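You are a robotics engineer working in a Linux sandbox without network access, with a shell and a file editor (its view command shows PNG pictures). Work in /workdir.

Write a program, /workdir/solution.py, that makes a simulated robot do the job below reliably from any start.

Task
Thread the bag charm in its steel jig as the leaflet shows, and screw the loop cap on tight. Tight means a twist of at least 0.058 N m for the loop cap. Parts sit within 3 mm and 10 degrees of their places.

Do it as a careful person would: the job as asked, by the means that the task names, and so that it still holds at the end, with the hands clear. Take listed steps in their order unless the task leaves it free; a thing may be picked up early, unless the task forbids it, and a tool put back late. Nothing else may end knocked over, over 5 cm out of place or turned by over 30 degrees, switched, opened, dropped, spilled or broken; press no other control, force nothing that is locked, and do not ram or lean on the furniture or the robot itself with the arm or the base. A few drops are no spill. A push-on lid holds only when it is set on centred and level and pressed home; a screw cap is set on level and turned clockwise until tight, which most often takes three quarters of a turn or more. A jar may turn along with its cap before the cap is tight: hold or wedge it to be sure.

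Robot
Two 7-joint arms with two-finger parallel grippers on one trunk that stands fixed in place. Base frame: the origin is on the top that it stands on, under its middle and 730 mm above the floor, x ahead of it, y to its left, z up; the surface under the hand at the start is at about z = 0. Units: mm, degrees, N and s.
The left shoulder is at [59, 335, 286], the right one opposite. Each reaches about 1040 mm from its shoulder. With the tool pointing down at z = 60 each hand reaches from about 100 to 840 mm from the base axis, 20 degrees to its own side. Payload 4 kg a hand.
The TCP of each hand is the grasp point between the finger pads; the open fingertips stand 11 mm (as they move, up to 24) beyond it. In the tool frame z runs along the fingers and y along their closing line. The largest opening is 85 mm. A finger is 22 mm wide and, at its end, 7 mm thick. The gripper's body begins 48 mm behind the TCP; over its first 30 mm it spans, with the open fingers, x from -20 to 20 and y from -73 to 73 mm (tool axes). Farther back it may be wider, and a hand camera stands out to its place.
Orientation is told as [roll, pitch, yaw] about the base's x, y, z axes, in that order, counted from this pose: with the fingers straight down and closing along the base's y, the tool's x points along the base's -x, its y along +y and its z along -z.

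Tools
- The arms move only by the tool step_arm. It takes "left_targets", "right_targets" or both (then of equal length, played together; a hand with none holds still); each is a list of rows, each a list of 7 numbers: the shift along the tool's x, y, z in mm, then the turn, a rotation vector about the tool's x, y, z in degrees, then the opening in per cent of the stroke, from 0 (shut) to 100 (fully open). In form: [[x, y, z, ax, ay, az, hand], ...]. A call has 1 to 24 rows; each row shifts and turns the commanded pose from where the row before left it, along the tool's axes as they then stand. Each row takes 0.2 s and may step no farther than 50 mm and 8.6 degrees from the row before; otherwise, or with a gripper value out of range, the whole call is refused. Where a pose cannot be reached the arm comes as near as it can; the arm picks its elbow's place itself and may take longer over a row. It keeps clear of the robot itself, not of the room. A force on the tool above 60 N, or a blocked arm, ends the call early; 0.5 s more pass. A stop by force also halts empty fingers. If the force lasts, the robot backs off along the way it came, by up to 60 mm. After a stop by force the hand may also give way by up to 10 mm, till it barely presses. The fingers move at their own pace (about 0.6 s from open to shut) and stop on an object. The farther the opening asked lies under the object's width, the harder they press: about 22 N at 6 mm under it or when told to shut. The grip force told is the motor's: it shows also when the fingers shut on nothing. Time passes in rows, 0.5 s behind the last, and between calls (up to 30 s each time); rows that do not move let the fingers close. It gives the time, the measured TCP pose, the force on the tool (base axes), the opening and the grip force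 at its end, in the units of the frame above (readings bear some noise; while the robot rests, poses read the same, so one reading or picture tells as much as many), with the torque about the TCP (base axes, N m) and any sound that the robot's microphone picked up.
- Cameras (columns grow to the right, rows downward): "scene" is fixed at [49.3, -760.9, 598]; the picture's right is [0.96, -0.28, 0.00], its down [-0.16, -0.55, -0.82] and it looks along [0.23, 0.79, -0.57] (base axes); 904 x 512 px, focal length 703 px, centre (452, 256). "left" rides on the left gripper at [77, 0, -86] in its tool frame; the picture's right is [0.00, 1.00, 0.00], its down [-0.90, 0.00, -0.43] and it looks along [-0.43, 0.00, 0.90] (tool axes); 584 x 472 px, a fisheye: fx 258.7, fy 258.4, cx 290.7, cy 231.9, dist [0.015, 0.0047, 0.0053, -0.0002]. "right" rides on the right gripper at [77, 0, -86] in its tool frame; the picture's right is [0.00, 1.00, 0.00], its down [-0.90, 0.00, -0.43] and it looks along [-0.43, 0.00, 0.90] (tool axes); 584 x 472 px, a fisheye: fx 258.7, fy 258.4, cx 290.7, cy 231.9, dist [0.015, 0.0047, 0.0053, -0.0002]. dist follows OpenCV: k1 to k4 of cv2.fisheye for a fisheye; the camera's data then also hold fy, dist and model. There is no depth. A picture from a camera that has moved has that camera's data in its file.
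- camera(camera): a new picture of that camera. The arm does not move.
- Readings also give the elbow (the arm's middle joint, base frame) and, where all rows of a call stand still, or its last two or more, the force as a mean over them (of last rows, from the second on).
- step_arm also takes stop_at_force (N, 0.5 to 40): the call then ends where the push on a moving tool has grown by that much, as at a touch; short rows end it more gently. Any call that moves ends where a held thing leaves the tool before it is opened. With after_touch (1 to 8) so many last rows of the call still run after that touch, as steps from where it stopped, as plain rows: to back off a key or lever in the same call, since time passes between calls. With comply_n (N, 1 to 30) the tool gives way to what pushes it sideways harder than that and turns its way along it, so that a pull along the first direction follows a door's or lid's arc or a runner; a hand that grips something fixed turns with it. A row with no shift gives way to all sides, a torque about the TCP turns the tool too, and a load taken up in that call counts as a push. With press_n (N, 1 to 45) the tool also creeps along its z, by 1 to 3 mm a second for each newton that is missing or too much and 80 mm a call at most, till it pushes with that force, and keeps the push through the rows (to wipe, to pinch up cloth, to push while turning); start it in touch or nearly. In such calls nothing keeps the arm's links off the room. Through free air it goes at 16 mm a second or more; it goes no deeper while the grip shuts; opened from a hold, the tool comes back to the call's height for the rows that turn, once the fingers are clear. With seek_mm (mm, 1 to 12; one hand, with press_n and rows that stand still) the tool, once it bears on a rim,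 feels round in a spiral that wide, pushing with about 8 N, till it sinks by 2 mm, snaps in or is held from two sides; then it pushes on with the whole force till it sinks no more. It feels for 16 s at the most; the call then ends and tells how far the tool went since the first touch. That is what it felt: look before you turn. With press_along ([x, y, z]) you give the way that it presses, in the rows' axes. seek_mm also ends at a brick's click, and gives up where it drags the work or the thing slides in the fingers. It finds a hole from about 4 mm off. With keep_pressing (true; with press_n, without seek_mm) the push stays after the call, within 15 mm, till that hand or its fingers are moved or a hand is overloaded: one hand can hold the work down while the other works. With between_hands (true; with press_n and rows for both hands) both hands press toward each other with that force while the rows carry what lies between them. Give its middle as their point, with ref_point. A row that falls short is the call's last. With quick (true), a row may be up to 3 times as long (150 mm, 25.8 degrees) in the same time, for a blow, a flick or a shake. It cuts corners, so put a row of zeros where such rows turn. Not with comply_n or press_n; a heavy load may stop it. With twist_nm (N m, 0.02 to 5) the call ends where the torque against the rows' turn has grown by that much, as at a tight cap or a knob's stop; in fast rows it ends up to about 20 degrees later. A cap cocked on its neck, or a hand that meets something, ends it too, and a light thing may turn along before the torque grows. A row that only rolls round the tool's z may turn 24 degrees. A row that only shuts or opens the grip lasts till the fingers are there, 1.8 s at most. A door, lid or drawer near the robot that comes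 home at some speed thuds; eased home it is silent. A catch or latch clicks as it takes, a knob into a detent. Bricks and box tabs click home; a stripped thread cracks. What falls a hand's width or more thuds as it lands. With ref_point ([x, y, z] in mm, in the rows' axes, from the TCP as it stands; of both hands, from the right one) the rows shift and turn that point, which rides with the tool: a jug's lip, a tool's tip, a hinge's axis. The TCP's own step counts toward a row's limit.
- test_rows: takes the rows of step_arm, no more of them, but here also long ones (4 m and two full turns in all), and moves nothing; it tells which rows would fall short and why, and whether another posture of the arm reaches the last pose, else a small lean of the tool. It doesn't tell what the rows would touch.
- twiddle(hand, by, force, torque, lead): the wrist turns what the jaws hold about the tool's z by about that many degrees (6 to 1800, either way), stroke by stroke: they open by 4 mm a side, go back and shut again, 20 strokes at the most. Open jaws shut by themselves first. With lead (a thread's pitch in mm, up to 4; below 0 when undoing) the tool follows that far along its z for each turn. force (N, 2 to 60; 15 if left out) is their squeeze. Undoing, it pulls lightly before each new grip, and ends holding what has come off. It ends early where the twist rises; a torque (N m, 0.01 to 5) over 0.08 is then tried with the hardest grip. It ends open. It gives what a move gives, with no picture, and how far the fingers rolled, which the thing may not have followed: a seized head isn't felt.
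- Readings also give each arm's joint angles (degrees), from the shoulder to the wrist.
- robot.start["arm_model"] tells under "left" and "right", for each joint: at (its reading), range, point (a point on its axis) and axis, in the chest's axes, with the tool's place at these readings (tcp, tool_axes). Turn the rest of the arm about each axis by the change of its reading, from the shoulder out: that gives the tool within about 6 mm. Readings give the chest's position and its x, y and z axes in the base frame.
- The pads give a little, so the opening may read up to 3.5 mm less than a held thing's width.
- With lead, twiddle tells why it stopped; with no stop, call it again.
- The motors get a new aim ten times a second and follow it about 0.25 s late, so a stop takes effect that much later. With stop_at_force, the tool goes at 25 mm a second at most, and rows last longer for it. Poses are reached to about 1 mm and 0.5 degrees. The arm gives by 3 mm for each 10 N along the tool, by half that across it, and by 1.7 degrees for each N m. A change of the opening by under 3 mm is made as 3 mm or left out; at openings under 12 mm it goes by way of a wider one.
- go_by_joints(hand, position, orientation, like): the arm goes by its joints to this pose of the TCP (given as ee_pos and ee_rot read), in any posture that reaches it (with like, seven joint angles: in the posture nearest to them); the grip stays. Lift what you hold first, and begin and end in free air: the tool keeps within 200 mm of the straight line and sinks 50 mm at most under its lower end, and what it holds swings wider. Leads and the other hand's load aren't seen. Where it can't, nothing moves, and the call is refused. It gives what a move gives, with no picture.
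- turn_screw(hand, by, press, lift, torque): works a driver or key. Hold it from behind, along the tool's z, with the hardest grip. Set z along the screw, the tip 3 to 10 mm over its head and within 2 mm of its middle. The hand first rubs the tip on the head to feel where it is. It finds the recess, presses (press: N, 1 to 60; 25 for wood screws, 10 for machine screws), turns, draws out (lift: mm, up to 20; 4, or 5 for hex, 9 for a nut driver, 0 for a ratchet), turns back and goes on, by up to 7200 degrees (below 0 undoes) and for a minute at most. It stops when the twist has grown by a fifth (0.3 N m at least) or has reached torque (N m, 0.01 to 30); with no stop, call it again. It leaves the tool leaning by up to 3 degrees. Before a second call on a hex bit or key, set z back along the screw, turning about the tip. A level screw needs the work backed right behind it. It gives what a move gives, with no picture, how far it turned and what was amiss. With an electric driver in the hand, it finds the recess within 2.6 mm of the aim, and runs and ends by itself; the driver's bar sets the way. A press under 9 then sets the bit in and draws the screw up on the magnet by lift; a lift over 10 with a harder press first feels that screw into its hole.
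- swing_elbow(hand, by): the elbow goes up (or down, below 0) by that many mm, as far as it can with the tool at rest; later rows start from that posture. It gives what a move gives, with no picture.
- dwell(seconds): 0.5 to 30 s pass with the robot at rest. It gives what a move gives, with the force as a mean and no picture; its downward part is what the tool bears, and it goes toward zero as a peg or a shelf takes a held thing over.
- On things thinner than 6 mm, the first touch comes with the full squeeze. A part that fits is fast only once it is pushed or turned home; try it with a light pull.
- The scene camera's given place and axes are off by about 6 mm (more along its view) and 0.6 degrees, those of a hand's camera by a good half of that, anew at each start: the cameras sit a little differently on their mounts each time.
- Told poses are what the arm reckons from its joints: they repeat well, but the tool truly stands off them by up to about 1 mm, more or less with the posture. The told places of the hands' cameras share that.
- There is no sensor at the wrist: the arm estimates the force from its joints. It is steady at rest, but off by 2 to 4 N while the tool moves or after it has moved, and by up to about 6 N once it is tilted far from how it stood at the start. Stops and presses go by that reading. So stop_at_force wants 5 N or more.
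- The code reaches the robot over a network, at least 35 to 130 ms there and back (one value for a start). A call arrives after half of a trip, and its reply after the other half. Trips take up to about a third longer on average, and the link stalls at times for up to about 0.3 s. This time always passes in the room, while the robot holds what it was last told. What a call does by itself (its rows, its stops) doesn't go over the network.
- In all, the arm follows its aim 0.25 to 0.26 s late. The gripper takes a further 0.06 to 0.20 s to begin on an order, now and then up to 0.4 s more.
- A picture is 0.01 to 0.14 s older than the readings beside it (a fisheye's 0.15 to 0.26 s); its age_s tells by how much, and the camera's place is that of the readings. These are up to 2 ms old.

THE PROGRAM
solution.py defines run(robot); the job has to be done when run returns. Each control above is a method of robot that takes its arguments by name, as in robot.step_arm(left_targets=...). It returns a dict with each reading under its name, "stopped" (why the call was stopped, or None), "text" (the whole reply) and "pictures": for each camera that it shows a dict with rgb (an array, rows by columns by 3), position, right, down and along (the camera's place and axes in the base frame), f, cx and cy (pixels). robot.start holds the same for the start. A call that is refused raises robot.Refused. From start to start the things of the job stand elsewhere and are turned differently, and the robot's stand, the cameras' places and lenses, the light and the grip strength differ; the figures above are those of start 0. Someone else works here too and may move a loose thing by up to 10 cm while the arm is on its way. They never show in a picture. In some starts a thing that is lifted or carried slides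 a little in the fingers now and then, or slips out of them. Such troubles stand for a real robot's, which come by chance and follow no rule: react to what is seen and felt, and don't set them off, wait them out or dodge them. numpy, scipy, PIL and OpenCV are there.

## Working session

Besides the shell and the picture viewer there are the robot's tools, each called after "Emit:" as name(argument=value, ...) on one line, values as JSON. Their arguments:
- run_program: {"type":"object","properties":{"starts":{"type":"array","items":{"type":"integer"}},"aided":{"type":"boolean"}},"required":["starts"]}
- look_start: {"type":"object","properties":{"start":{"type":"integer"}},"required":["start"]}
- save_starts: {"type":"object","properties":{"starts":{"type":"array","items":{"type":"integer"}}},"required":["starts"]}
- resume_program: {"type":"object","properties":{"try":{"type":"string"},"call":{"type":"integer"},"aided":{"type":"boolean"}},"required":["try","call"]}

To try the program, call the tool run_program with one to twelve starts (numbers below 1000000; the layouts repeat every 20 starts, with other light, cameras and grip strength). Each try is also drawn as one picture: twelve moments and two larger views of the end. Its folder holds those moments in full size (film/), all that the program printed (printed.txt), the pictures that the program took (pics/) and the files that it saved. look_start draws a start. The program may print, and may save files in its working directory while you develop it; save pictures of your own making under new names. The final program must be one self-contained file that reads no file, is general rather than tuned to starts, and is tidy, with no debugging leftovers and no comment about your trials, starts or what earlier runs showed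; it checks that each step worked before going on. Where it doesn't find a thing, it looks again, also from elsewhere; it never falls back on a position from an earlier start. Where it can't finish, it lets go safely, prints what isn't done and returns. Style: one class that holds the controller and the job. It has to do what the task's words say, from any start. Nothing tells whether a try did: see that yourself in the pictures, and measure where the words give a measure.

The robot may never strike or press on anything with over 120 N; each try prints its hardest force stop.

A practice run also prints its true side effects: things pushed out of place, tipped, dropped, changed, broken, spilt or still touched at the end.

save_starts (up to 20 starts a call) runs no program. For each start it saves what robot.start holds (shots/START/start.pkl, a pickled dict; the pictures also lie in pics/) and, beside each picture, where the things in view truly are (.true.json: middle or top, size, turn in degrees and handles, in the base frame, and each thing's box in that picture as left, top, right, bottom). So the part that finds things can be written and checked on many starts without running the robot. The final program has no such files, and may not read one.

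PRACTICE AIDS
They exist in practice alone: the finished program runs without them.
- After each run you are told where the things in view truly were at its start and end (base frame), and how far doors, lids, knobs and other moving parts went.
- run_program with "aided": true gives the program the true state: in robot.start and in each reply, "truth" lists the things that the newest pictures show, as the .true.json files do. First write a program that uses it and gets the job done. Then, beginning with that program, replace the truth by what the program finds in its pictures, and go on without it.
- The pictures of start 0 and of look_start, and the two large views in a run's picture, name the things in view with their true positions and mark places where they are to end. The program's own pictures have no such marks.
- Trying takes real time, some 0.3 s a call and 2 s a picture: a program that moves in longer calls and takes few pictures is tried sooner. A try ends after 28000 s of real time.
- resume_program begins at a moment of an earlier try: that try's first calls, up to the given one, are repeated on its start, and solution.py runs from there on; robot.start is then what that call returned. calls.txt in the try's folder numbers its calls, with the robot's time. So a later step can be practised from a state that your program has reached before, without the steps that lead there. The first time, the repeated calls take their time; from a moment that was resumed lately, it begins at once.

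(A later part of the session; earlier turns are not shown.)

```bash
cd /workdir; cat src/22_find.py
```

```text
    # ------------------------------------------------------------------ finding things

    def find_board(self, view):
        """The dark rectangle of the board's size in a picture, or None."""
        cell = 2.5
        grid = np.stack(np.meshgrid(np.arange(40, 700, cell), np.arange(-500, 500, cell), BOARD[2]), -1)[:, :, 0]
        pixels = self.project(view, grid)
        light, seen = self.sample(view.tones, pixels)[..., 0], self.sample(view.clear, pixels) > 0.9
        best, least = None, 45.0
        for darker in (0.3, 0.45, 0.6, 0.8):
            dark = np.uint8(seen & (light < np.percentile(light[seen], 60) - darker))
            dark = cv2.morphologyEx(dark, cv2.MORPH_OPEN, np.ones((9, 9)))
            for outline in cv2.findContours(dark, cv2.RETR_EXTERNAL, cv2.CHAIN_APPROX_SIMPLE)[0]:
                middle, size, yaw = cv2.minAreaRect(outline)
                yaw = (yaw + 90 * (size[0] > size[1]) + 90) % 180 - 90
                misfit = abs(np.sort(size) * cell - 2 * BOARD[:2]).sum()
                if misfit < least:
                    best, least = Record(pos=np.array([*grid[0, 0, :2] + cell * np.array(middle), 0]),
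                                         axes=turn(Z, yaw)), misfit
        return best

    def find_leaflet(self, views):
        """The leaning plane behind the board on which the pictures agree best."""
        sheet = np.stack(np.meshgrid(0.0, np.arange(-170, 170, 2.5), np.arange(15, 200, 2.5)), -1)[:, 0]

        def agreement(leaflet):
            prints = []
            for view in views:
                pixels = self.project(view, leaflet.pos + sheet @ leaflet.axes.T)
                detail = ndimage.gaussian_laplace(self.sample(view.tones, pixels)[..., 0], 2.5)
                prints.append(np.tanh(100 * detail) * ndimage.minimum_filter(self.sample(view.clear, pixels), 15))
            return (np.sum(prints, 0) ** 2).sum() - np.square(prints).sum()

        self.leaflet = max((Record(pos=self.board.pos + self.board.axes[:, 0] * x,
                                   axes=self.board.axes @ turn(Z, yaw) @ turn(Y, 26.5))
                            for x in range(125, 200, 4) for yaw in np.arange(-12, 12.1, 2)), key=agreement)

    def find_jig(self, views, guess):
        """Finds the jig near a guess, or else wherever it may have been moved, and with it the bar that it holds."""
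        found = self.refit("jig", views, guess, [2 * X, 2 * Y], [3 * Z])
        if found.mark < 0.8:
            found = self.search(partial(self.match, self.outline("jig"), views),
                                guess.pos + self.random.uniform(-105, 105, (20000, 3)) * (1, 1, 0),
                                guess.axes @ turn(Z, self.random.uniform(-35, 35, 20000)),
                                np.array([X, Y]), np.array([1.5 * Z]), scale=3)
        if found.mark < 0.7:
            raise Lost("the jig does not stand on the work board")
        self.jig = found
        if BAR in self.done:
            self.bar = self.bar_in_jig()

    def lay_out_map(self):
        """A grid on the table and the board, over all the room where parts may lie."""
        local = np.stack(np.meshgrid(np.arange(-420, 260, CELL), np.arange(-500, 500, CELL), 0.0), -1)[:, :, 0]
        grid = self.board.pos + local @ self.board.axes.T
        grid[..., 2] = self.floor(grid)
        self.map = Record(grid=grid, seen=0.0, marks=dict.fromkeys(HUES, 0.0))

    def learn_table(self, hand, views):
        """Takes the table's hue in a hand's pictures as that camera's white."""
        grid = self.map.grid
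        table = grid[(grid[..., 2] == 0) & (np.linalg.norm(grid - self.board.pos, axis=-1) < 260)][None, ::5]
        hues = [self.sample(view.tones, pixels)[self.sample(view.clear, pixels) > 0.9]
                for view in views for pixels in [self.project(view, table)]]
        self.table_hue[hand] = np.median(np.concatenate(hues), 0)[1:]

    def likeness(self, colour, hand, tones):
        """How near the tones come to a colour, from zero to one."""
        hue, hues = np.array(HUES[colour]), tones[..., 1:] - self.table_hue[hand]
        if colour == "aluminium":
            return np.exp(-(np.linalg.norm(hues - hue, axis=-1) / 0.13) ** 4)
        strength = np.clip(hues @ hue / (hue @ hue), 0.8, 1.2)
        off = np.linalg.norm(hues - strength[..., None] * hue, axis=-1) / (0.04 + 0.12 * np.linalg.norm(hue))
        return np.exp(-off ** 2)

    def mask_bar(self, view):
        """Leaves the standing bar and its beads out of what a picture tells of loose parts."""
        for radius, height in ((10, self.filled()), (3, BAR_LENGTH)) if self.bar else ():
            rings = np.vstack([self.circle(radius, z) for z in np.linspace(0, height, 4)])
            pixels = self.project(view, self.bar.pos + rings @ self.bar.axes.T)
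            cv2.fillConvexPoly(view.clear, cv2.convexHull(np.int32(pixels.round())), 0)

    def remember(self, view):
        """Enters a picture in the map: blobs of each colour, and for grey parts their dark hole."""
        self.mask_bar(view)
        grid = self.map.grid
        pixels, sight = self.project(view, grid + 11 * Z), view.eye - grid
        tones, weight = self.sample(view.tones, pixels), ndimage.minimum_filter(self.sample(view.clear, pixels), 7)
        weight *= np.minimum(250 ** 2 * sight[..., 2] / np.linalg.norm(sight, axis=-1) ** 3, 1) ** 2
        self.map.seen += weight * (1 - self.map.seen / 2)
        for colour, marks in self.map.marks.items():
            if colour == "aluminium":
                light = self.sample(view.tones, self.project(view, grid + 13 * Z))[..., 0]
                lines = np.ones((1, 5)), np.ones((5, 1)), np.eye(5), np.eye(5)[::-1]
                around = np.min([cv2.morphologyEx(light, cv2.MORPH_CLOSE, np.uint8(line)) for line in lines], 0)
                alike = cv2.GaussianBlur(np.minimum(around - light, 0.4), (0, 0), 1.2) / 0.2
                alike *= self.likeness(colour, view.hand, cv2.blur(tones, (7, 7)))
            else:
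                alike = self.likeness(colour, view.hand, tones)
                alike = 1.5 * (cv2.GaussianBlur(alike, (0, 0), 2) - cv2.GaussianBlur(alike, (0, 0), 7))
            self.map.marks[colour] = marks + weight * (np.sqrt(np.maximum(alike, 0)) - marks / 2)

    def fade_map(self, kept):
        self.map.seen *= kept
        for marks in self.map.marks.values():
            marks *= kept

    def forget(self, place):
        """Clears the map where a part has been taken up or laid down."""
        self.fade_map(np.linalg.norm((self.map.grid - place)[..., :2], axis=-1) > 18)

    def renew_map(self):
        views = self.look_around()
        self.find_jig(views, self.jig)
        self.fade_map(0.1)
        for view in views:
            self.remember(view)

    def spots(self, colour):
        """The places where the map shows a loose part of a colour, the likeliest first."""
        marks = (self.map.marks[colour] / (self.map.seen + 0.05)) ** 2
        peaks = (marks == ndimage.maximum_filter(marks, 11)) & (marks > 0.05)
        places, marks = self.map.grid[peaks] + 8 * Z, marks[peaks]
        behind = (places - self.leaflet.pos) @ frame(Z, self.leaflet.axes[:, 0])
        marks *= (places[:, 0] > -20) & ((behind[:, 0] < 0) | (abs(behind[:, 1]) > 270))
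        marks *= self.distances(places, self.fixtures()).min(1) > 0
        fittings = [(self.jig.pos, (34, 44), 0.15), (self.on_board(HOLDER_AT), (14, 23), 0.15)]
        for middle, reach, share in fittings + [(self.on_board((x, y, 0)), (4, 4), 0.3) for x, y in PINS]:
            marks *= np.where((abs((places - middle) @ self.board.axes)[:, :2] < reach).all(1), share, 1)
        return [Record(pos=places[i], mark=marks[i]) for i in np.argsort(-marks) if marks[i] > 0.05]

    def look_around(self):
        """Pictures of the whole work area by both hands, from different heights and sides."""
        return [view for hand in HANDS for x, y, distance, (ahead, aside) in (
                    (50, 200, 320, (1, 0)), (-40, 240, 250, (0, -1)), (-50, 0, 230, (0, 1)), (-150, 150, 310, (-1, 0)))
                for view in self.look(hand, self.on_board((x, y * SIDE[hand], 0)), Z, distance,
                                      (ahead, aside * SIDE[hand], 0))]

    def look_closely(self, hand, place):
        """Pictures of a place from three sides, which also go into the map and the lens's fit."""
        away = place - self.jig.pos
        first = self.random.uniform(-15, 15) + (heading(away) if np.linalg.norm(away) < 100 else 180 * (place[0] > 250))
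        views = [view for way in turn(Z, first + np.array([-120, 0, 120]))
                 for view in self.look(hand, place, way @ (0.6, 0, 0.8), 150)]
        for view in views:
            self.refine_lens(hand, [view])
            self.remember(view)
        return views

    def shows(self, name, views, found):
        """Whether a fitted outline is plain to see, and filled with the part's colour."""
        inside = self.bulk(name, found) + 5 * Rotation.create_group("I").apply(unit((1, 0.3, 0.1)))[None]
        alike = [self.likeness(PARTS[name].colour, view.hand, self.sample(view.tones, self.project(view, inside)))
                 for view in views]
        found.alike = np.mean(alike)
        return found.mark > 0.85 * PARTS[name].contrast and np.mean(alike) > 0.1

    def likeliest_place(self, name, least, tried):
        """The best spot on the map for a part that has not been tried yet, or None."""
        def promise(spot):
            known = {other for other, place in self.last_seen.items() if np.linalg.norm(spot.pos - place) < 15}
            return spot.mark * (3 if name in known else 1 if known.isdisjoint(LOOK_ALIKES.get(name, [])) else 0.3)

        spots = [spot for spot in self.spots(PARTS[name].colour)
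                 if promise(spot) > least and all(np.linalg.norm(spot.pos - place) > 10 for place in tried)]
        return max(spots, key=promise).pos if spots else None

    def locate(self, name):
        """The pose of a loose part, and the hand that has seen it."""
        for least in (0.25, 0.12, 0.05):
            tried = []
            while len(tried) < 6 and (place := self.likeliest_place(name, least, tried)) is not None:
                tried.append(place)
                hand = "left" if place[1] > 0 else "right"
                views = self.look_closely(hand, place)
                near = [spot.pos for spot in self.spots(PARTS[name].colour) if np.linalg.norm(spot.pos - place) < 15]
                if near and len(views) > 1:
                    fits = {kind: self.fit_part(kind, views, near[0]) for kind in [name] + LOOK_ALIKES.get(name, [])}
                    kind = max(fits, key=lambda kind: fits[kind].mark / PARTS[kind].contrast)
                    if self.shows(kind, views, fits[kind]):
                        self.last_seen[kind] = self.bulk(kind, fits[kind])
                        if kind == name:
                            return fits[kind], hand
            self.renew_map()
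        raise Lost(f"the {name} is nowhere to be seen")
```

```bash
cd /workdir; cat src/30_plan.py
```

```text
    # ------------------------------------------------------------------ planning grasps

    def floor(self, pos):
        """The height of what a part at this place lies on."""
        on_board = (abs((pos - self.board.pos) @ self.board.axes)[..., :2] < BOARD[:2]).all(-1)
        on_plate = (abs((pos - self.jig.pos) @ self.jig.axes)[..., :2] < (30, 40)).all(-1)
        return np.where(on_plate, PLATE_TOP, np.where(on_board, BOARD[2], 0.0))

    def clutter(self, name=None, thing=None):
        """The places of all loose parts on the map, but for the given one."""
        places = np.array([spot.pos for colour in HUES for spot in self.spots(colour) if spot.mark > 0.2] + [-1000 * Z])
        return places[cdist(places, thing.pos + self.spine(name) @ thing.axes.T).min(1) > 13] if thing else places

    def closing_lines(self, part, thing):
        """The lines along which the fingers can close on a part, each with the part's width there."""
        axis = thing.axes[:, 2]
        if part.shape == "cube":
            lines = [sign * thing.axes[:, i] for i in (0, 1) for sign in (1, -1) if abs(thing.axes[2, i]) < 0.75]
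        elif abs(axis[2]) > 0.97:
            lines = (thing.axes @ turn(Z, np.arange(0, 360, 15.0)))[:, :, 0]
        else:
            lines = turn(axis, np.array([0, 180, 20, -20, 160, 200.0])) @ unit(np.cross(axis, Z))
        by_its_ends = part.shape not in ("cap", "bar") and abs(axis[2]) < 0.5
        return [(line, part.width) for line in lines] + [(axis, part.height), (-axis, part.height)] * int(by_its_ends)

    def grasps(self, name, thing):
        """The ways to take a part with the fingers clear of all else; seat is the part's place in the tool."""
        part, found = PARTS[name], []
        rise = min(thing.pos[2] - self.floor(thing.pos), 9.0) - 1.5
        for line, width in self.closing_lines(part, thing):
            plumb = unit(line * line[2] - Z)
            for pitch in (0.0, 7.0, -7.0, 15.0, -15.0, 30.0, -30.0, 45.0, -45.0, 55.0, -55.0):
                axes = frame(plumb, np.cross(line, plumb)) @ turn(Y, pitch)
                sin, cos = np.sin(np.radians(abs(pitch))), np.cos(np.radians(pitch))
                for less, aside, spare in product((0.0, 1.5, 3.0), (0.0, 7.0, 17.0 if pitch else -7.0), (16.0, 6.0)):
                    inward = 6 * max(1 - abs(pitch) / 45, 0) + aside
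                    depth = (rise - less - inward * sin) / (sin + cos)
                    across = (PAD_HALF - depth - inward) * -np.sign(axes[2, 0]) if pitch else aside
                    seat = np.array([across, 0.0, PAD_END - depth])
                    cost = abs(pitch) / 20 + less / 1.5 + abs(aside) / 7 + (16 - spare) / 8 + 6 * abs(line[2])
                    if depth < (2.5 if part.shape == "ball" else 1.0) or pitch and aside:
                        cost += SHAKY + 3 * (8 - depth)
                    if cost < SHAKY or abs(pitch) > 20 and depth > -7:
                        found.append(Record(pos=thing.pos - axes @ seat, axes=axes, seat=seat, cost=cost,
                                            width=width, gap=width + spare))
        balls = {(width, gap): np.concatenate([self.finger_balls(gap + 1), self.finger_balls(width)])
                 for width, gap in {(grasp.width, grasp.gap) for grasp in found}}
        swept = np.concatenate([self.carried(balls[grasp.width, grasp.gap], grasp.pos, grasp.axes) for grasp in found])
        room = self.clearance(HANDS[0], swept)[:, :-1].min(1)
        loose = np.min([(np.linalg.norm(swept[..., :3] - place, axis=2) - swept[..., 3]).min(1)
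                        for place in self.clutter(name, thing)], 0)
        for grasp, distance in zip(found, loose):
            grasp.cost += max(15 - distance, 0) ** 2 / 4
        return [grasp for grasp, free in zip(found, room) if free > 1.1]

    def seat_on_bar(self, name):
        """Where the next part's middle belongs."""
        return self.jig.pos + Z * (SLOT_FLOOR + self.filled() * (name != BAR) + PARTS[name].height / 2)

    def best_delivery(self, hand, name, held):
        """The cost and tool axes of the best way down the bar for a part with this pose in the tool."""
        part = PARTS[name]
        yaws = np.arange(0, 360, {"cube": 90.0, "bar": 180.0}.get(part.shape, 10.0))
        goals = self.jig.axes @ turn(Z, yaws)
        cost = {CAP: (((yaws - LOOP_YAW + 90) % 180 - 90) / 10) ** 2, BAR: yaws / 45}.get(name, 0 * yaws)
        if part.reversible:
            goals, cost = np.concatenate([goals, goals @ DOWN]), np.tile(cost, 2)
        axes = goals @ held.axes.T
        cost = np.minimum(cost, 1.5 * DETOUR) + (np.degrees(np.arccos(np.clip(-axes[:, 2, 2], -1, 1))) / 35) ** 2
        cost += 4 * np.maximum(0.7 - axes[:, 2] @ unit(LENS - held.pos), 0)
        axes, cost = axes[axes[:, 2, 2] < -0.3], cost[axes[:, 2, 2] < -0.3]
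        if not len(axes):
            return np.inf, None
        above, aside = self.jig.pos + (SLOT_FLOOR + BAR_LENGTH + 35) * Z, 45 * axes[:, :, 1]
        behind = above - 30 * axes[:, :, 2] * (1, 1, 0) * (1 - axes[:, 2, 2:] ** 2)
        low, high, *sights = (self.rate_poses(hand, place - axes @ held.pos, axes, part.width + 16, with_bar=False)
                              for place in (self.seat_on_bar(name), above, behind + aside, behind - aside))
        cost += (low + high + np.min(sights, 0) + np.isinf(sights).any(0) * 3) / 3
        return cost.min(), axes[cost.argmin()]

    @staticmethod
    def detour(name, held):
        """The cost of laying a part down from this pose in the tool, upright or on its side, and taking it anew."""
        top = abs(held.axes[2, 2]) if PARTS[name].reversible else -held.axes[2, 2]
        lean = np.degrees(np.arccos(np.clip(top, -1, 1)))
        return min([steps * DETOUR + (tilt / 35) ** 2 for steps, tilt in ((1, lean), (2, lean - 90)) if tilt < 62],
                   default=4 * DETOUR)

    def plan_pick(self, name, thing, hands, whim):
        """The grasp that is best for both taking a part and threading it; whim varies the choice."""
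        grasps, plans = self.grasps(name, thing), [Record(cost=np.inf)]
        pos, axes = np.array([grasp.pos for grasp in grasps]), np.array([grasp.axes for grasp in grasps])
        for hand in hands if grasps else ():
            reach = np.max([self.rate_poses(hand, place, axes, PARTS[name].width + 16, fingers=False)
                            for place in (pos, pos - 35 * axes[:, :, 2], pos + 25 * Z)], axis=0)
            onward = {}
            for grasp, cost in zip(grasps, reach):
                if np.isfinite(cost):
                    held = Record(pos=grasp.seat, axes=grasp.axes.T @ thing.axes)
                    key = tuple(np.round(held.axes[:, 2] * 12))
                    if key not in onward:
                        onward[key] = min(self.best_delivery(hand, name, held)[0], self.detour(name, held))
                    cost += grasp.cost + onward[key] + whim * self.random.random()
                    plans.append(Record(**{**vars(grasp), "cost": cost}, hand=hand))
        return min(plans, key=lambda plan: plan.cost)

    def free_places(self, near):
        """Places with much room round them, on the table or on the board, the nearest first."""
        places = self.map.grid[::18, ::18].reshape(-1, 3)
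        local = abs((places - self.board.pos) @ self.board.axes)[:, :2]
        free = (abs((local - BOARD[:2]).max(1)) > 32) & (local < (200, 290)).all(1)
        free &= self.distances(places + 50 * Z, self.obstacles(True)).min(1) > 49
        free &= cdist(places, self.clutter()).min(1) > 50
        return sorted(places[free], key=lambda place: np.linalg.norm(place - near))

    def plan_set_down(self, hand, name, held):
        """Tool poses that lay a held part on a free place, upright or else handy for the next grasp; best first."""
        part, tips, options = PARTS[name], self.finger_balls(self.gap(hand)), []
        places = self.free_places(self.pose(hand)[0])[:30]
        yaws = np.arange(0, 90 if part.shape == "cube" else 360, 30.0)
        for way_up, yawed in product(np.unique(self.ways_up(part), axis=0), turn(Z, yaws)):
            goal = yawed @ way_up
            axes, top = goal @ held.axes.T, goal[:, 2] * (-1 if part.reversible and goal[2, 2] < -0.5 else 1)
            if axes[2, 2] < -0.42 and (top[2] > -0.5 or axes[2, 2] < -0.85):
                rest = (part.height if abs(top[2]) > 0.5 else max(part.width, 12)) / 2 + 0.5
                drop = max((tips[:, 3] - (tips[:, :3] - held.pos) @ axes[2]).max() + 1 - rest, 0)
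                cost = (1 if name == BAR else -1) * DETOUR * top[2] + 3 * axes[2, 2] + drop / 5
                again = frame(-1.01 * Z - top, goal[:, 0] if abs(top[2]) > 0.5 else top)
                options += [(place + (rest + drop) * Z, axes, again, cost + rank / 15)
                            for rank, place in enumerate(places)]
        if options:
            middles, axes, again, cost = map(np.array, zip(*options))
            pos = middles - axes @ held.pos
            cost += np.max([self.rate_poses(hand, place, axes, part.width + 16, fingers=False)
                            for place in (pos, pos - 35 * axes[:, :, 2], pos + 25 * Z)], axis=0)
            regrasps = [self.rate_poses(hand, middles - 20 * again[:, :, 2], again @ turn(Z, roll), 30, fingers=False)
                        for roll in (0.0, 180.0)]
            cost += np.minimum(np.minimum(*regrasps), 2 * DETOUR)
            for point in self.spine(name):
                places = middles + axes @ held.axes @ point
                crowded = cdist(places, self.clutter()).min(1) < 28
                crowded |= self.distances(places + 20 * Z, self.obstacles(True)).min(1) < 24
                cost += DETOUR * (crowded | (self.floor(places) != self.floor(middles)))
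            yield from ((pos[i], axes[i]) for i in np.argsort(cost)[:30:3] if np.isfinite(cost[i]))

    def room_beside(self, points, floor):
        """How far points are from all that stands higher than a floor."""
        stands = [high[2] > floor for *_, high in self.obstacles(True)] + [True, True, False]
        balls = np.insert(np.reshape(points, (-1, 1, 3)), 3, 0, axis=2)
        return self.clearance(HANDS[0], balls)[:, stands].min(1)

    def plan_nudge(self, name, thing, whim):
        """The stroke of shut fingertips that best pushes a part out of a tight spot."""
        floor, middle = self.floor(thing.pos), self.bulk(name, thing) * (1, 1, 0)
        top, tips = 2 * thing.pos[2] - floor, self.finger_balls(3)
        leans, cants, rolls, heights, asides = np.transpose(list(product(
            (0, 20, -12, -25, -45), (0, 25, -25, 50, -50), (0, 180), (floor + 2, top - 3.7, top - 2.7), (0, 7, -7))))
        tilts = turn(X, -leans) @ turn(Y, cants) @ turn(Z, rolls) @ DOWN
        ends = heights + abs(tilts[:, 2, :2]) @ (PAD_HALF, 8.5)
        offsets = np.outer(asides, X) - 24 * Y + np.outer(ends, Z) - PAD_END * tilts[:, :, 2]
        bites = top - ends - asides * np.sin(np.radians(cants))
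        awkward = (leans / 20) ** 2 + (cants / 20) ** 2 + abs(asides) / 3 + np.maximum(8 - bites, 0) ** 2 / 3
        clutter, strokes = self.clutter(name, thing), [Record(cost=np.inf)]
        for yawed in turn(Z, np.arange(0, 360, 15.0)):
            way, axes, starts = yawed[:, 1], yawed @ tilts, middle + offsets @ yawed.T
            path = middle + np.outer(np.linspace(0, 28, 8), way) + (floor + 4) * Z
            *room, overhead = self.room_beside([*path, path[-1] + 80 * Z], floor)
            if min(room) < min(room[0] - 0.5, 12):
                continue
            cost = awkward + max(26 - cdist(np.vstack([path, path - 22 * way]), clutter).min(), 0)
            cost += 6 * (self.floor(path[-1] + 12 * way) != floor) - min(room[-1], 30) / 3 - min(overhead, 110) / 10
            cost += (1 + 4 * whim) * self.random.random()
            swept = self.carried(tips, starts, axes)[..., :3]
            free = np.min([self.room_beside(swept + along * way, floor).reshape(len(axes), -1)
                           for along in np.linspace(0, 38, 6)], axis=(0, 2))
            cost += 3 * np.maximum(2.5 - free, 0)
            for hand in HANDS:
                good = np.flatnonzero((free > 0.8) & (bites > -1))
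                reach = np.max([self.rate_poses(hand, starts[good] + by, axes[good], 3, fingers=False)
                                for by in (0, 38 * way, 30 * Z)], axis=0)
                strokes += [Record(hand=hand, pos=starts[i], axes=axes[i], way=38 * way, cost=total)
                            for i, total in zip(good, cost[good] + reach)]
        return min(strokes, key=lambda stroke: stroke.cost)
```

```bash
cd /workdir; cat src/40_job.py src/50_run.py
```

```text
    # ------------------------------------------------------------------ the job

    def __init__(self, robot):
        self.robot, self.state = robot, robot.start
        self.random = np.random.default_rng(0)
        self.read_arms()
        self.aim = {hand: self.pose(hand) for hand in HANDS}
        self.opening = dict.fromkeys(HANDS, STROKE)
        self.load = dict.fromkeys(HANDS, EMPTY)
        self.lens = dict.fromkeys(HANDS, np.zeros(6))
        self.trail = dict.fromkeys(HANDS, ())
        self.equations, self.table_hue, self.last_seen, self.done = {}, {}, {}, []
        self.board = self.jig = self.bar = self.leaflet = self.map = None

    def survey(self):
        """Finds the board, the leaflet and the jig, fits both cameras and maps the loose parts."""
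        for hand in HANDS:
            self.park(hand)
        views = [self.snap(hand) for hand in HANDS]
        self.board = next(filter(None, map(self.find_board, views)), None)
        for hand in HANDS:
            if not self.board:
                views += self.look(hand, 290 * X, Z, 480)
                self.board = self.find_board(views[-1])
        if not self.board:
            raise Lost("the work board is nowhere to be seen")
        self.find_leaflet(views)
        self.bar = self.bar_in_holder()
        views += self.look_around()
        own = {hand: [view for view in views if view.hand == hand] for hand in HANDS}
        for hand in HANDS:
            self.calibrate(hand, own[hand])
        x, y, yaw = np.mean([self.lens[hand][6:9] for hand in HANDS], 0)
        self.board = Record(pos=np.array([x, y, 0]), axes=turn(Z, yaw))
        self.find_jig(views[2:], Record(pos=self.on_board(JIG_AT), axes=self.board.axes))
        self.lay_out_map()
        for hand in HANDS:
            self.learn_table(hand, own[hand])
        for view in views:
            self.remember(view)

    def bar_in_holder(self):
        return Record(pos=self.on_board(HOLDER_AT + BOARD[2] * Z), axes=self.board.axes)

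    def bar_in_jig(self):
        return Record(pos=self.jig.pos + SLOT_FLOOR * Z, axes=self.jig.axes)

    def sight_bar(self, hand, pos, axes):
        """Two pictures, from far apart, of what is under the fingers at a tool pose; the tool ends at that pose."""
        steps = np.array(list(product((65, 45, 25, 0, -25, -45, -65), (30, 0, -20, -40, -60), (0, 25))))
        places = pos + steps @ [axes[:, 1], axes[:, 2] * (1, 1, 0), Z]
        balls = np.vstack([self.tool_balls(self.gap(hand)), (0, 0, 18, 14)])
        balls, sights = balls[balls[:, 2] > PALM], unit((pos - 35 * Z - places) @ axes + 18 * Z - LENS)
        past = (np.linalg.norm(np.cross(balls[:, :3] - LENS, sights[:, None]), axis=2) - balls[:, 3]).min(1)
        views, last = [], pos
        for _ in range(2):
            cost = np.maximum(14 - past, 0) ** 2 / 16 + steps[:, 2] / 8 - abs((places - last) @ axes[:, 1]) / 10
            last = self.easiest(hand, places, [axes] * len(places), cost)[0]
            self.travel(hand, last, axes)
            views.append(self.snap(hand))
        self.travel(hand, pos, axes)
        return views

    def fit_bar(self, views, foot):
        return self.refit("rod", views, Record(pos=foot, axes=self.jig.axes), [0.1 * X, 0.1 * Y], [0.6 * X, 0.8 * Y])

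    def fit_jig(self, views):
        found = self.refit("jig", views, self.jig, [0.7 * X, 0.7 * Y], [Z])
        if found.mark > 1.1:
            self.jig = found

    def keep_hold(self, hand):
        if self.gap(hand) < 1.5:
            raise Failed("the part has slipped from the fingers")

    def peck(self, hand, name, held, place, sinks):
        """Lowers a held part until it meets its mate, which should be when its middle is at the place. Gives how far
        the tool was off its aim, or None if the part has sunk in by one of the given depths. The camera cannot tell
        how far along its line of sight a part sits in the fingers, but the height of a miss does."""
        axes = self.aim[hand][1]
        pos = place - axes @ held.pos
        self.slide(hand, np.array([*pos[:2], min(self.aim[hand][0][2], pos[2] + 11)]), step=5)
        self.slide(hand, pos - 11 * Z, step=1, stop_at_force=6)
        self.keep_hold(hand)
        off = self.pose(hand)[0] - pos
        if sinks[0] < -off[2] < sinks[1]:
            return None
        sight = axes @ unit(LENS - self.bulk(name, held)) if abs(off[2]) > 2 else Z
        early = off[2] if off[2] > -8 else 0.0
        held.pos = held.pos - early * np.array([*sight[:2] / max(sight[2], 0.7), 1]) @ axes
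        self.slide(hand, pos + (5 + max(early, 0)) * Z, step=5)
        return off * (1, 1, 0)

    def feel_in(self, hand, name, held, place, tries):
        """Tries a held part on its mate at the likeliest spots round a place. Tells whether it has sunk in."""
        play, sinks = {BAR: (0.8, (7, 20)), CAP: (1.3, (3, 8))}.get(name, (1.3, (7, 20)))
        level = frame(Z, np.cross(self.aim[hand][1][:, 1], Z))
        offsets = play / 3 * np.stack(np.meshgrid(*[np.arange(-12, 13)] * 2, 0), -1)[:, :, 0]
        chance, lag = (1 + (((offsets @ level)[..., :2] / (1.2, 0.9)) ** 2).sum(-1)) ** -2, 0
        for _ in range(tries):
            aim = offsets.reshape(-1, 3)[ndimage.gaussian_filter(chance, 1.7, mode="constant").argmax()] - lag
            off = self.peck(hand, name, held, place + aim, sinks)
            if off is None:
                return True
            chance *= 1 - 0.95 * np.exp(-(np.linalg.norm(offsets - aim - off, axis=-1) / play) ** 4)
            lag = (lag + off) / 2
        return False

    def take_up(self, hand, name, held, height):
        """Lifts the part that the fingers have shut on."""
        self.load[hand] = np.array([(*held.pos + held.axes @ point, 12) for point in self.spine(name)])
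        self.shift(hand, height * Z, step=8)
        self.keep_hold(hand)

    def draw_bar(self):
        """Takes the bar from its holder by the tip. Gives the hand and the bar's pose in the tool."""
        foot, grip = self.bar_in_holder().pos, (BAR_LENGTH - 6) * Z
        places = [base + grip + lift * Z for base in (foot, self.jig.pos + SLOT_FLOOR * Z) for lift in (0, 50)]
        hand, axes = min(product(HANDS, self.board.axes @ turn(Z, np.array([90.0, -90.0])) @ DOWN),
                         key=lambda way: self.rate_poses(way[0], places, [way[1]] * 4, 30, with_bar=False).sum())
        self.park(self.other(hand))
        self.set_grip(hand, 40)
        self.bar = bar = self.fit_bar(self.sight_bar(hand, places[1], axes), foot)
        if bar.mark > 0.7 and self.slide(hand, foot + bar.axes @ grip * (0, 1, 1), stop_at_force=8):
            self.set_grip(hand, 0)
        if not 1.5 < self.gap(hand) < 6:
            self.bar = None
            raise Failed("it does not stand in its holder")
        plumb = frame(bar.axes[:, 2] * (0, 1, 1), self.board.axes[:, 0])
        held = Record(pos=(bar.pos + BAR_LENGTH / 2 * plumb[:, 2] - self.pose(hand)[0]) @ axes * (1, 0, 1),
                      axes=axes.T @ plumb)
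        self.take_up(hand, BAR, held, 45)
        self.bar = None
        return hand, held

    def nudge(self, name, thing, stroke):
        hand = stroke.hand
        self.set_grip(hand, 3)
        self.travel(hand, stroke.pos + 30 * Z, stroke.axes)
        self.shift(hand, -12 * Z)
        if not self.slide(hand, stroke.pos, step=3, stop_at_force=8):
            self.shift(hand, 1.5 * Z)
        if np.linalg.norm(self.pose(hand)[0] - stroke.pos) > 3.5:
            raise Failed("something is in the way of the fingers")
        self.shift(hand, stroke.way, step=2, stop_at_force=9)
        self.shift(hand, 40 * Z)
        self.forget(self.bulk(name, thing))
        self.note_place(hand, name, self.bulk(name, thing) + 0.7 * stroke.way)

    def note_place(self, hand, name, place):
        """Enters a part that has just been moved in the map."""
        self.last_seen[name] = place
        self.forget(place)
        for view in self.look(hand, place, Z, 180):
            self.remember(view)

    def pick(self, name, thing, grasp):
        """Takes up a loose part and gives its pose in the tool; with a shaky grasp, only drags it into the open."""
        hand, axes = grasp.hand, grasp.axes
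        self.set_grip(hand, grasp.gap)
        self.travel(hand, grasp.pos - 30 * axes[:, 2], axes)
        view = self.snap(hand)
        seen = self.refit(name, [view], thing, [0.5 * X, 0.5 * Y], [1.5 * Z], behind_fingers=False)
        if seen.mark < 0.75 * PARTS[name].contrast or np.linalg.norm(seen.pos - thing.pos) > 3:
            self.remember(view)
            raise Failed("it no longer lies where it was seen")
        goal = seen.pos - axes @ grasp.seat
        self.slide(hand, goal - 20 * axes[:, 2])
        self.slide(hand, goal, step=3, stop_at_force=8)
        if np.linalg.norm(self.pose(hand)[0] - goal) > 2.5:
            raise Failed("something is in the way of the fingers")
        self.set_grip(hand, 0)
        if grasp.cost > SHAKY:
            way = -40 * axes[:, 2] * (1, 1, 0)
            self.shift(hand, way + Z, step=3)
            self.let_go(hand)
            self.note_place(hand, name, self.bulk(name, seen) + way)
            return None
        if not -3.5 < self.gap(hand) - grasp.width < 2:
            raise Failed("the fingers have not closed on it squarely")
        pos, axes = self.pose(hand)
        held = Record(pos=(seen.pos - pos) @ axes * (1, 0, 1), axes=grasp.axes.T @ thing.axes)
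        self.take_up(hand, name, held, 25)
        self.forget(self.bulk(name, seen))
        return held

    def fit_held(self, name, views, held):
        """Corrects how a part sits in the fingers, as far as pictures from that hand tell."""
        pos, axes = views[0].tool
        views = [Record(**{**vars(views[0]), "tones": view.tones}) for view in views]
        across = axes @ unit(np.cross(Y, LENS - self.bulk(name, held)))
        shape = PARTS[name].shape
        turns = 4 * axes.T if shape == "ball" else [{"bar": 1.0, "cap": 0.3}.get(shape, 2.5) * axes[:, 1]]
        guess = Record(pos=pos + axes @ held.pos, axes=axes @ held.axes)
        found = self.refit(name, views, guess, [1.3 * across], turns, behind_fingers=name == BAR)
        if (found.mark < 1.1 * PARTS[name].contrast or np.linalg.norm(found.pos - guess.pos) > 6.5
                or found.axes[:, 2] @ guess.axes[:, 2] < np.cos(np.radians(15))):
            raise Failed("it has shifted in the fingers")
        held.pos, held.axes = (found.pos - pos) @ axes, axes.T @ found.axes

    def set_down(self, hand, name, held):
        for pos, axes in self.plan_set_down(hand, name, held):
            with suppress(OutOfReach):
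                self.travel(hand, pos + 25 * Z, axes)
                break
        else:
            raise Failed("there is no place to lay it down")
        self.keep_hold(hand)
        self.slide(hand, pos, step=3, stop_at_force=6)
        self.let_go(hand)
        self.note_place(hand, name, pos + axes @ self.bulk(name, held))

    def let_go(self, hand):
        """Opens the fingers and draws them back."""
        self.set_grip(hand, min(self.gap(hand) + 14, STROKE))
        self.load[hand] = EMPTY
        self.shift(hand, -35 * self.aim[hand][1][:, 2])

    def find_mate(self, name, views):
        """The jig's slot for the bar, the bar's tip for any other part."""
        self.fit_jig(views)
        if name == BAR:
            return self.jig.pos + JIG_TOP * Z
        bar = self.fit_bar(views, self.jig.pos + SLOT_FLOOR * Z)
        if bar.mark < 0.6:
            raise Failed("the bar's tip is not to be seen")
        return bar.pos + BAR_LENGTH * bar.axes[:, 2]

    def insert(self, hand, name, held):
        """Sets a held part on the bar's tip, or the bar in the slot, looking anew after a few misses."""
        part, axes = PARTS[name], self.best_delivery(hand, name, held)[1]
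        high = self.jig.pos + ((JIG_TOP if name == BAR else SLOT_FLOOR + BAR_LENGTH) + part.height / 2 + 25) * Z
        for tries in (1, 4, 12):
            views = self.sight_bar(hand, high - axes @ held.pos, axes)
            self.keep_hold(hand)
            mate = self.find_mate(name, views)
            self.fit_held(name, views, held)
            hole = axes @ held.axes[:, 2]
            slant = np.degrees(np.cross(hole * np.sign(hole[2]), Z))
            if np.linalg.norm(slant) > {"ball": 6, "bar": 1.5}.get(part.shape, 10):
                axes = turn(slant, 1.0) @ axes
                self.slide(hand, high - axes @ held.pos, axes)
            place = mate + part.height / 2 * (axes @ held.axes[:, 2] if name == BAR else Z)
            if name == CAP and tries == 1:
                # The cap sinks in so little that the height of a miss has to be felt first.
                if self.peck(hand, name, held, place + 4.5 * unit(axes[:, 1] * (1, 1, 0)), (4, 8)) is None:
                    return
            elif self.feel_in(hand, name, held, place, tries):
                return
            self.shift(hand, 20 * Z)
        raise Failed("it does not go in")

    def deliver(self, hand, name, held):
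        """Takes a held part down to its seat, as far as the hand can follow, and lets it go."""
        try:
            self.insert(hand, name, held)
        except Failed:
            self.keep_hold(hand)
            self.set_down(hand, name, held)
            raise
        part, (pos, axes) = PARTS[name], self.aim[hand]
        upright, height = -axes[2, 2], (pos + axes @ held.pos)[2]
        place = self.seat_on_bar(name) + (1 + 7 * np.hypot(*axes[:2, 2])) * Z
        if name != BAR:
            place[2] = max(place[2], SLOT_FLOOR + BAR_LENGTH - (held.pos[2] - PALM - 3) / upright)
        place[2] = height if name == CAP else min(place[2], height)
        for _ in range(3):
            if self.slide(hand, place - axes @ held.pos, step=4, stop_at_force=8):
                break
        self.set_grip(hand, max(part.width + 14, 28))
        self.load[hand] = EMPTY
        self.slide(hand, np.array([*self.aim[hand][0][:2], SLOT_FLOOR + BAR_LENGTH + 38 + 20 * upright]))

    def seated(self, hand, name):
        """Whether a part is seen at its seat, from one side or another."""
        guess = Record(pos=self.seat_on_bar(name) + 3 * (name == CAP) * Z, axes=self.jig.axes)
        turns = {BAR: [X, Y], CAP: [40 * Z]}.get(name, [5 * Z])
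        for aside in (0.5, 1.5, -0.5):
            views = self.look(hand, guess.pos, unit((-0.6, aside * SIDE[hand], 1)), 200)
            if views:
                found = self.refit(name, views, guess, [0.8 * X, 0.8 * Y, 0.3 * Z], turns, behind_fingers=False)
                if self.shows(name, views, found) and np.linalg.norm(found.pos - guess.pos) < guess.pos[2] / 22:
                    return True
        return False

    def fetch(self, name, mishaps):
        """Takes up a loose part and gives the hand and the part's pose in the tool, or pushes it out of a tight spot."""
        thing, hand = self.locate(name)
        grasp = self.plan_pick(name, thing, [hand], mishaps)
        if grasp.cost > 3 or mishaps:
            self.park(hand)
            grasp = self.plan_pick(name, thing, HANDS, mishaps)
        if grasp.cost > SHAKY or mishaps > 2 and self.random.random() < 0.4:
            stroke = self.plan_nudge(name, thing, mishaps)
            if np.isfinite(stroke.cost):
                self.nudge(name, thing, stroke)
                return None, None
        if np.isinf(grasp.cost):
            raise Failed("there is no room for the fingers")
        return grasp.hand, self.pick(name, thing, grasp)

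    def advance(self, name, mishaps):
        """Takes a part a step on: out of a tight spot, onto another side, or to its seat."""
        hand, held = self.draw_bar() if name == BAR and self.bar else self.fetch(name, mishaps)
        if not held:
            return
        if self.best_delivery(hand, name, held)[0] > self.detour(name, held):
            self.set_down(hand, name, held)
            return
        try:
            self.deliver(hand, name, held)
        except Failed:
            if np.linalg.norm((self.pose(hand)[0] - self.jig.pos)[:2]) > 35:
                self.bar = self.bar or self.bar_in_holder()
                raise
            self.let_go(hand)
        self.bar = self.bar_in_jig()
        if not self.seated(hand, name):
            self.bar = None if name == BAR else self.bar
            raise Failed("it is not in its place")
        self.done.append(name)

    def thread(self, name):
        """Puts the next part in its place, trying anew after each mishap."""
        mishaps = 0
        for _ in range(16):
            try:
                self.advance(name, mishaps)
            except Failed as mishap:
                print(f"{name}: {mishap}")
                mishaps += 1
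                self.clear_hands()
                self.renew_map()
            if name in self.done:
                return
        raise Failed(f"the {name} could not be threaded")

    def clear_hands(self):
        for hand in HANDS:
            if self.pose(hand)[0][2] < 200:
                self.let_go(hand)
            self.load[hand] = EMPTY

    def hold_jig(self, hand):
        """Presses the jig's plate straight down with shut fingers, from the hand's own side."""
        axes = np.array([turn(Z, swing * SIDE[hand]) @ turn(Y, lean) @ turn(Z, roll) @ DOWN
                         for swing in range(30, 130, 10) for lean, roll in ((62.0, 0.0), (50.0, 90.0), (50.0, 270.0))])
        pos = self.jig.pos + self.jig.axes @ (15, 27 * SIDE[hand], PLATE_TOP + 9) - PAD_END * axes[:, :, 2]
        cost = self.rate_poses(hand, pos - 5 * Z, axes, 0, fingers=False) + 2 * abs(axes[:, 2, 1])
        self.set_grip(hand, 3)
        self.travel(hand, *self.easiest(hand, pos + 18 * Z, axes, cost))
        self.shift(hand, -8 * Z, step=2)
        free = self.feel(hand)[:3]
        self.shift(hand, -18 * Z, step=1, stop_at_force=6)
        for _ in range(8):
            excess = self.feel(hand)[:3] - free - 15 * Z
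            if np.linalg.norm(excess * (1, 1, 0.5)) < 1.5:
                break
            self.shift(hand, 0.3 * excess, step=1)
        if excess[2] < -8:
            raise Failed("the fingers have not met the jig")

    def over_cap(self, hand, loop_yaw, swing):
        """Takes the open fingers to both sides of the cap, from where the wrist can turn clockwise by the swing."""
        above = [self.jig.pos + (CAP_GRIP + 40) * Z] * 2
        axes = self.jig.axes @ turn(Z, loop_yaw + np.array([0, 180.0])) @ DOWN
        midway = self.postures(hand, above, axes)[0][:, 6] + SIDE[hand] * swing / 2
        self.set_grip(hand, 40)
        pos, axes = self.easiest(hand, above, axes, abs(midway) / 10)
        self.travel(hand, pos, axes)
        return axes

    def see_cap(self, views):
        """The yaw of the cap's loop against the jig, and how far the cap leans off the jig's middle."""
        guess = Record(pos=self.jig.pos + (SLOT_FLOOR + BAR_LENGTH - 0.5) * Z, axes=self.jig.axes)
        cap = self.refit(CAP, views, guess, [2 * X, 2 * Y, 0.3 * Z], [40 * Z], count=5000, behind_fingers=False)
        if cap.mark < 0.7:
            raise Failed("the cap is not on the bar")
        return heading(cap.axes[:, 0] @ self.jig.axes), (cap.pos - self.jig.pos) * (1, 1, 0)

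    def spin_cap(self, hand):
        """Runs the cap down its thread by its body, until it resists or no longer follows the fingers."""
        axes, grip, last = self.over_cap(hand, 90, 135), self.jig.pos + CAP_GRIP * Z, None
        self.slide(hand, grip, step=4, stop_at_force=8)
        for stroke in range(20):
            self.state = self.robot.twiddle(hand=hand, by=135, lead=PITCH, torque=0.07)
            resists = "twist" in (self.state["stopped"] or "")
            self.hop(hand, grip, axes, self.postures(hand, grip, axes)[0][0])
            yaw = self.see_cap([self.snap(hand)])[0] if resists or stroke >= 10 else None
            if None not in (yaw, last) and abs((yaw - last + 90) % 180 - 90) < 15 or resists and stroke >= 10:
                self.shift(hand, 40 * Z)
                return
            last = yaw
        raise Failed("the cap does not take its thread")

    def twist_cap(self, hand):
        """Gives the cap its last twist by the loop, if it can be in line with the tag, while the jig is held."""
        yaw = self.see_cap(self.sight_bar(hand, *self.aim[hand]))[0]
        self.park(hand)
        self.hold_jig(self.other(hand))
        axes = self.over_cap(hand, yaw, 90)
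        self.fit_jig([self.snap(hand)])
        loop = self.jig.pos + LOOP_GRIP * Z
        self.slide(hand, loop, step=4, stop_at_force=8)
        self.set_grip(hand, 0)
        if not 2 < self.gap(hand) < 9:
            raise Failed("the fingers have missed the cap's loop")
        slack, thickness = self.feel(hand)[5], self.gap(hand)
        in_line = (yaw - 88) % 180
        for angle in np.arange(in_line if 38 < in_line < 80 else 45, 100, 9):
            self.slide(hand, loop, turn(Z, -angle) @ axes)
            if self.feel(hand)[5] - slack > TIGHT or self.gap(hand) > thickness + 0.35:
                break
        else:
            raise Failed("the cap does not get tight")
        self.slide(hand, loop, turn(Z, 4 - angle) @ axes)
        self.let_go(hand)
        self.shift(self.other(hand), 20 * Z)

    def tighten_cap(self, hand):
        for _ in range(3):
            try:
                self.park(self.other(hand))
                self.spin_cap(hand)
                self.twist_cap(hand)
                return
            except Failed as mishap:
                print(f"{CAP}: {mishap}")
                self.clear_hands()
        raise Failed("the cap could not be tightened")

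    def straighten_bar(self, hand):
        """The tag has play in its slot: sets the bar upright by shutting the fingers round the cap."""
        self.park(hand)
        self.park(self.other(hand))
        self.over_cap(hand, 90, 0)
        for _ in range(4):
            views = self.sight_bar(hand, *self.aim[hand])
            self.fit_jig(views)
            lean = self.see_cap(views)[1]
            if np.linalg.norm(lean) < 1.8:
                return
            self.over_cap(hand, 90 * (abs(lean[0]) > abs(lean[1])), 0)
            self.slide(hand, self.jig.pos + CAP_GRIP * Z - 0.15 * np.clip(lean, -5, 5), step=4, stop_at_force=8)
            self.set_grip(hand, PARTS[CAP].width + 1)
            self.let_go(hand)

    def work(self):
        try:
            self.survey()
            for name in PARTS:
                self.thread(name)
            hand = "left" if self.jig.pos[1] > 0 else "right"
            self.tighten_cap(hand)
            with suppress(Failed):
                self.straighten_bar(hand)
            print("The charm is threaded and its cap is tight.")
        except (Failed, Lost, self.robot.Refused) as problem:
            print(f"Not done: {problem}. In place: {', '.join(self.done) or 'nothing'}.")
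            self.clear_hands()
        for hand in sorted(HANDS, key=lambda hand: -self.pose(hand)[0][2]):
            with suppress(Failed):
                self.park(hand)


def run(robot):
    CharmJob(robot).work()
```

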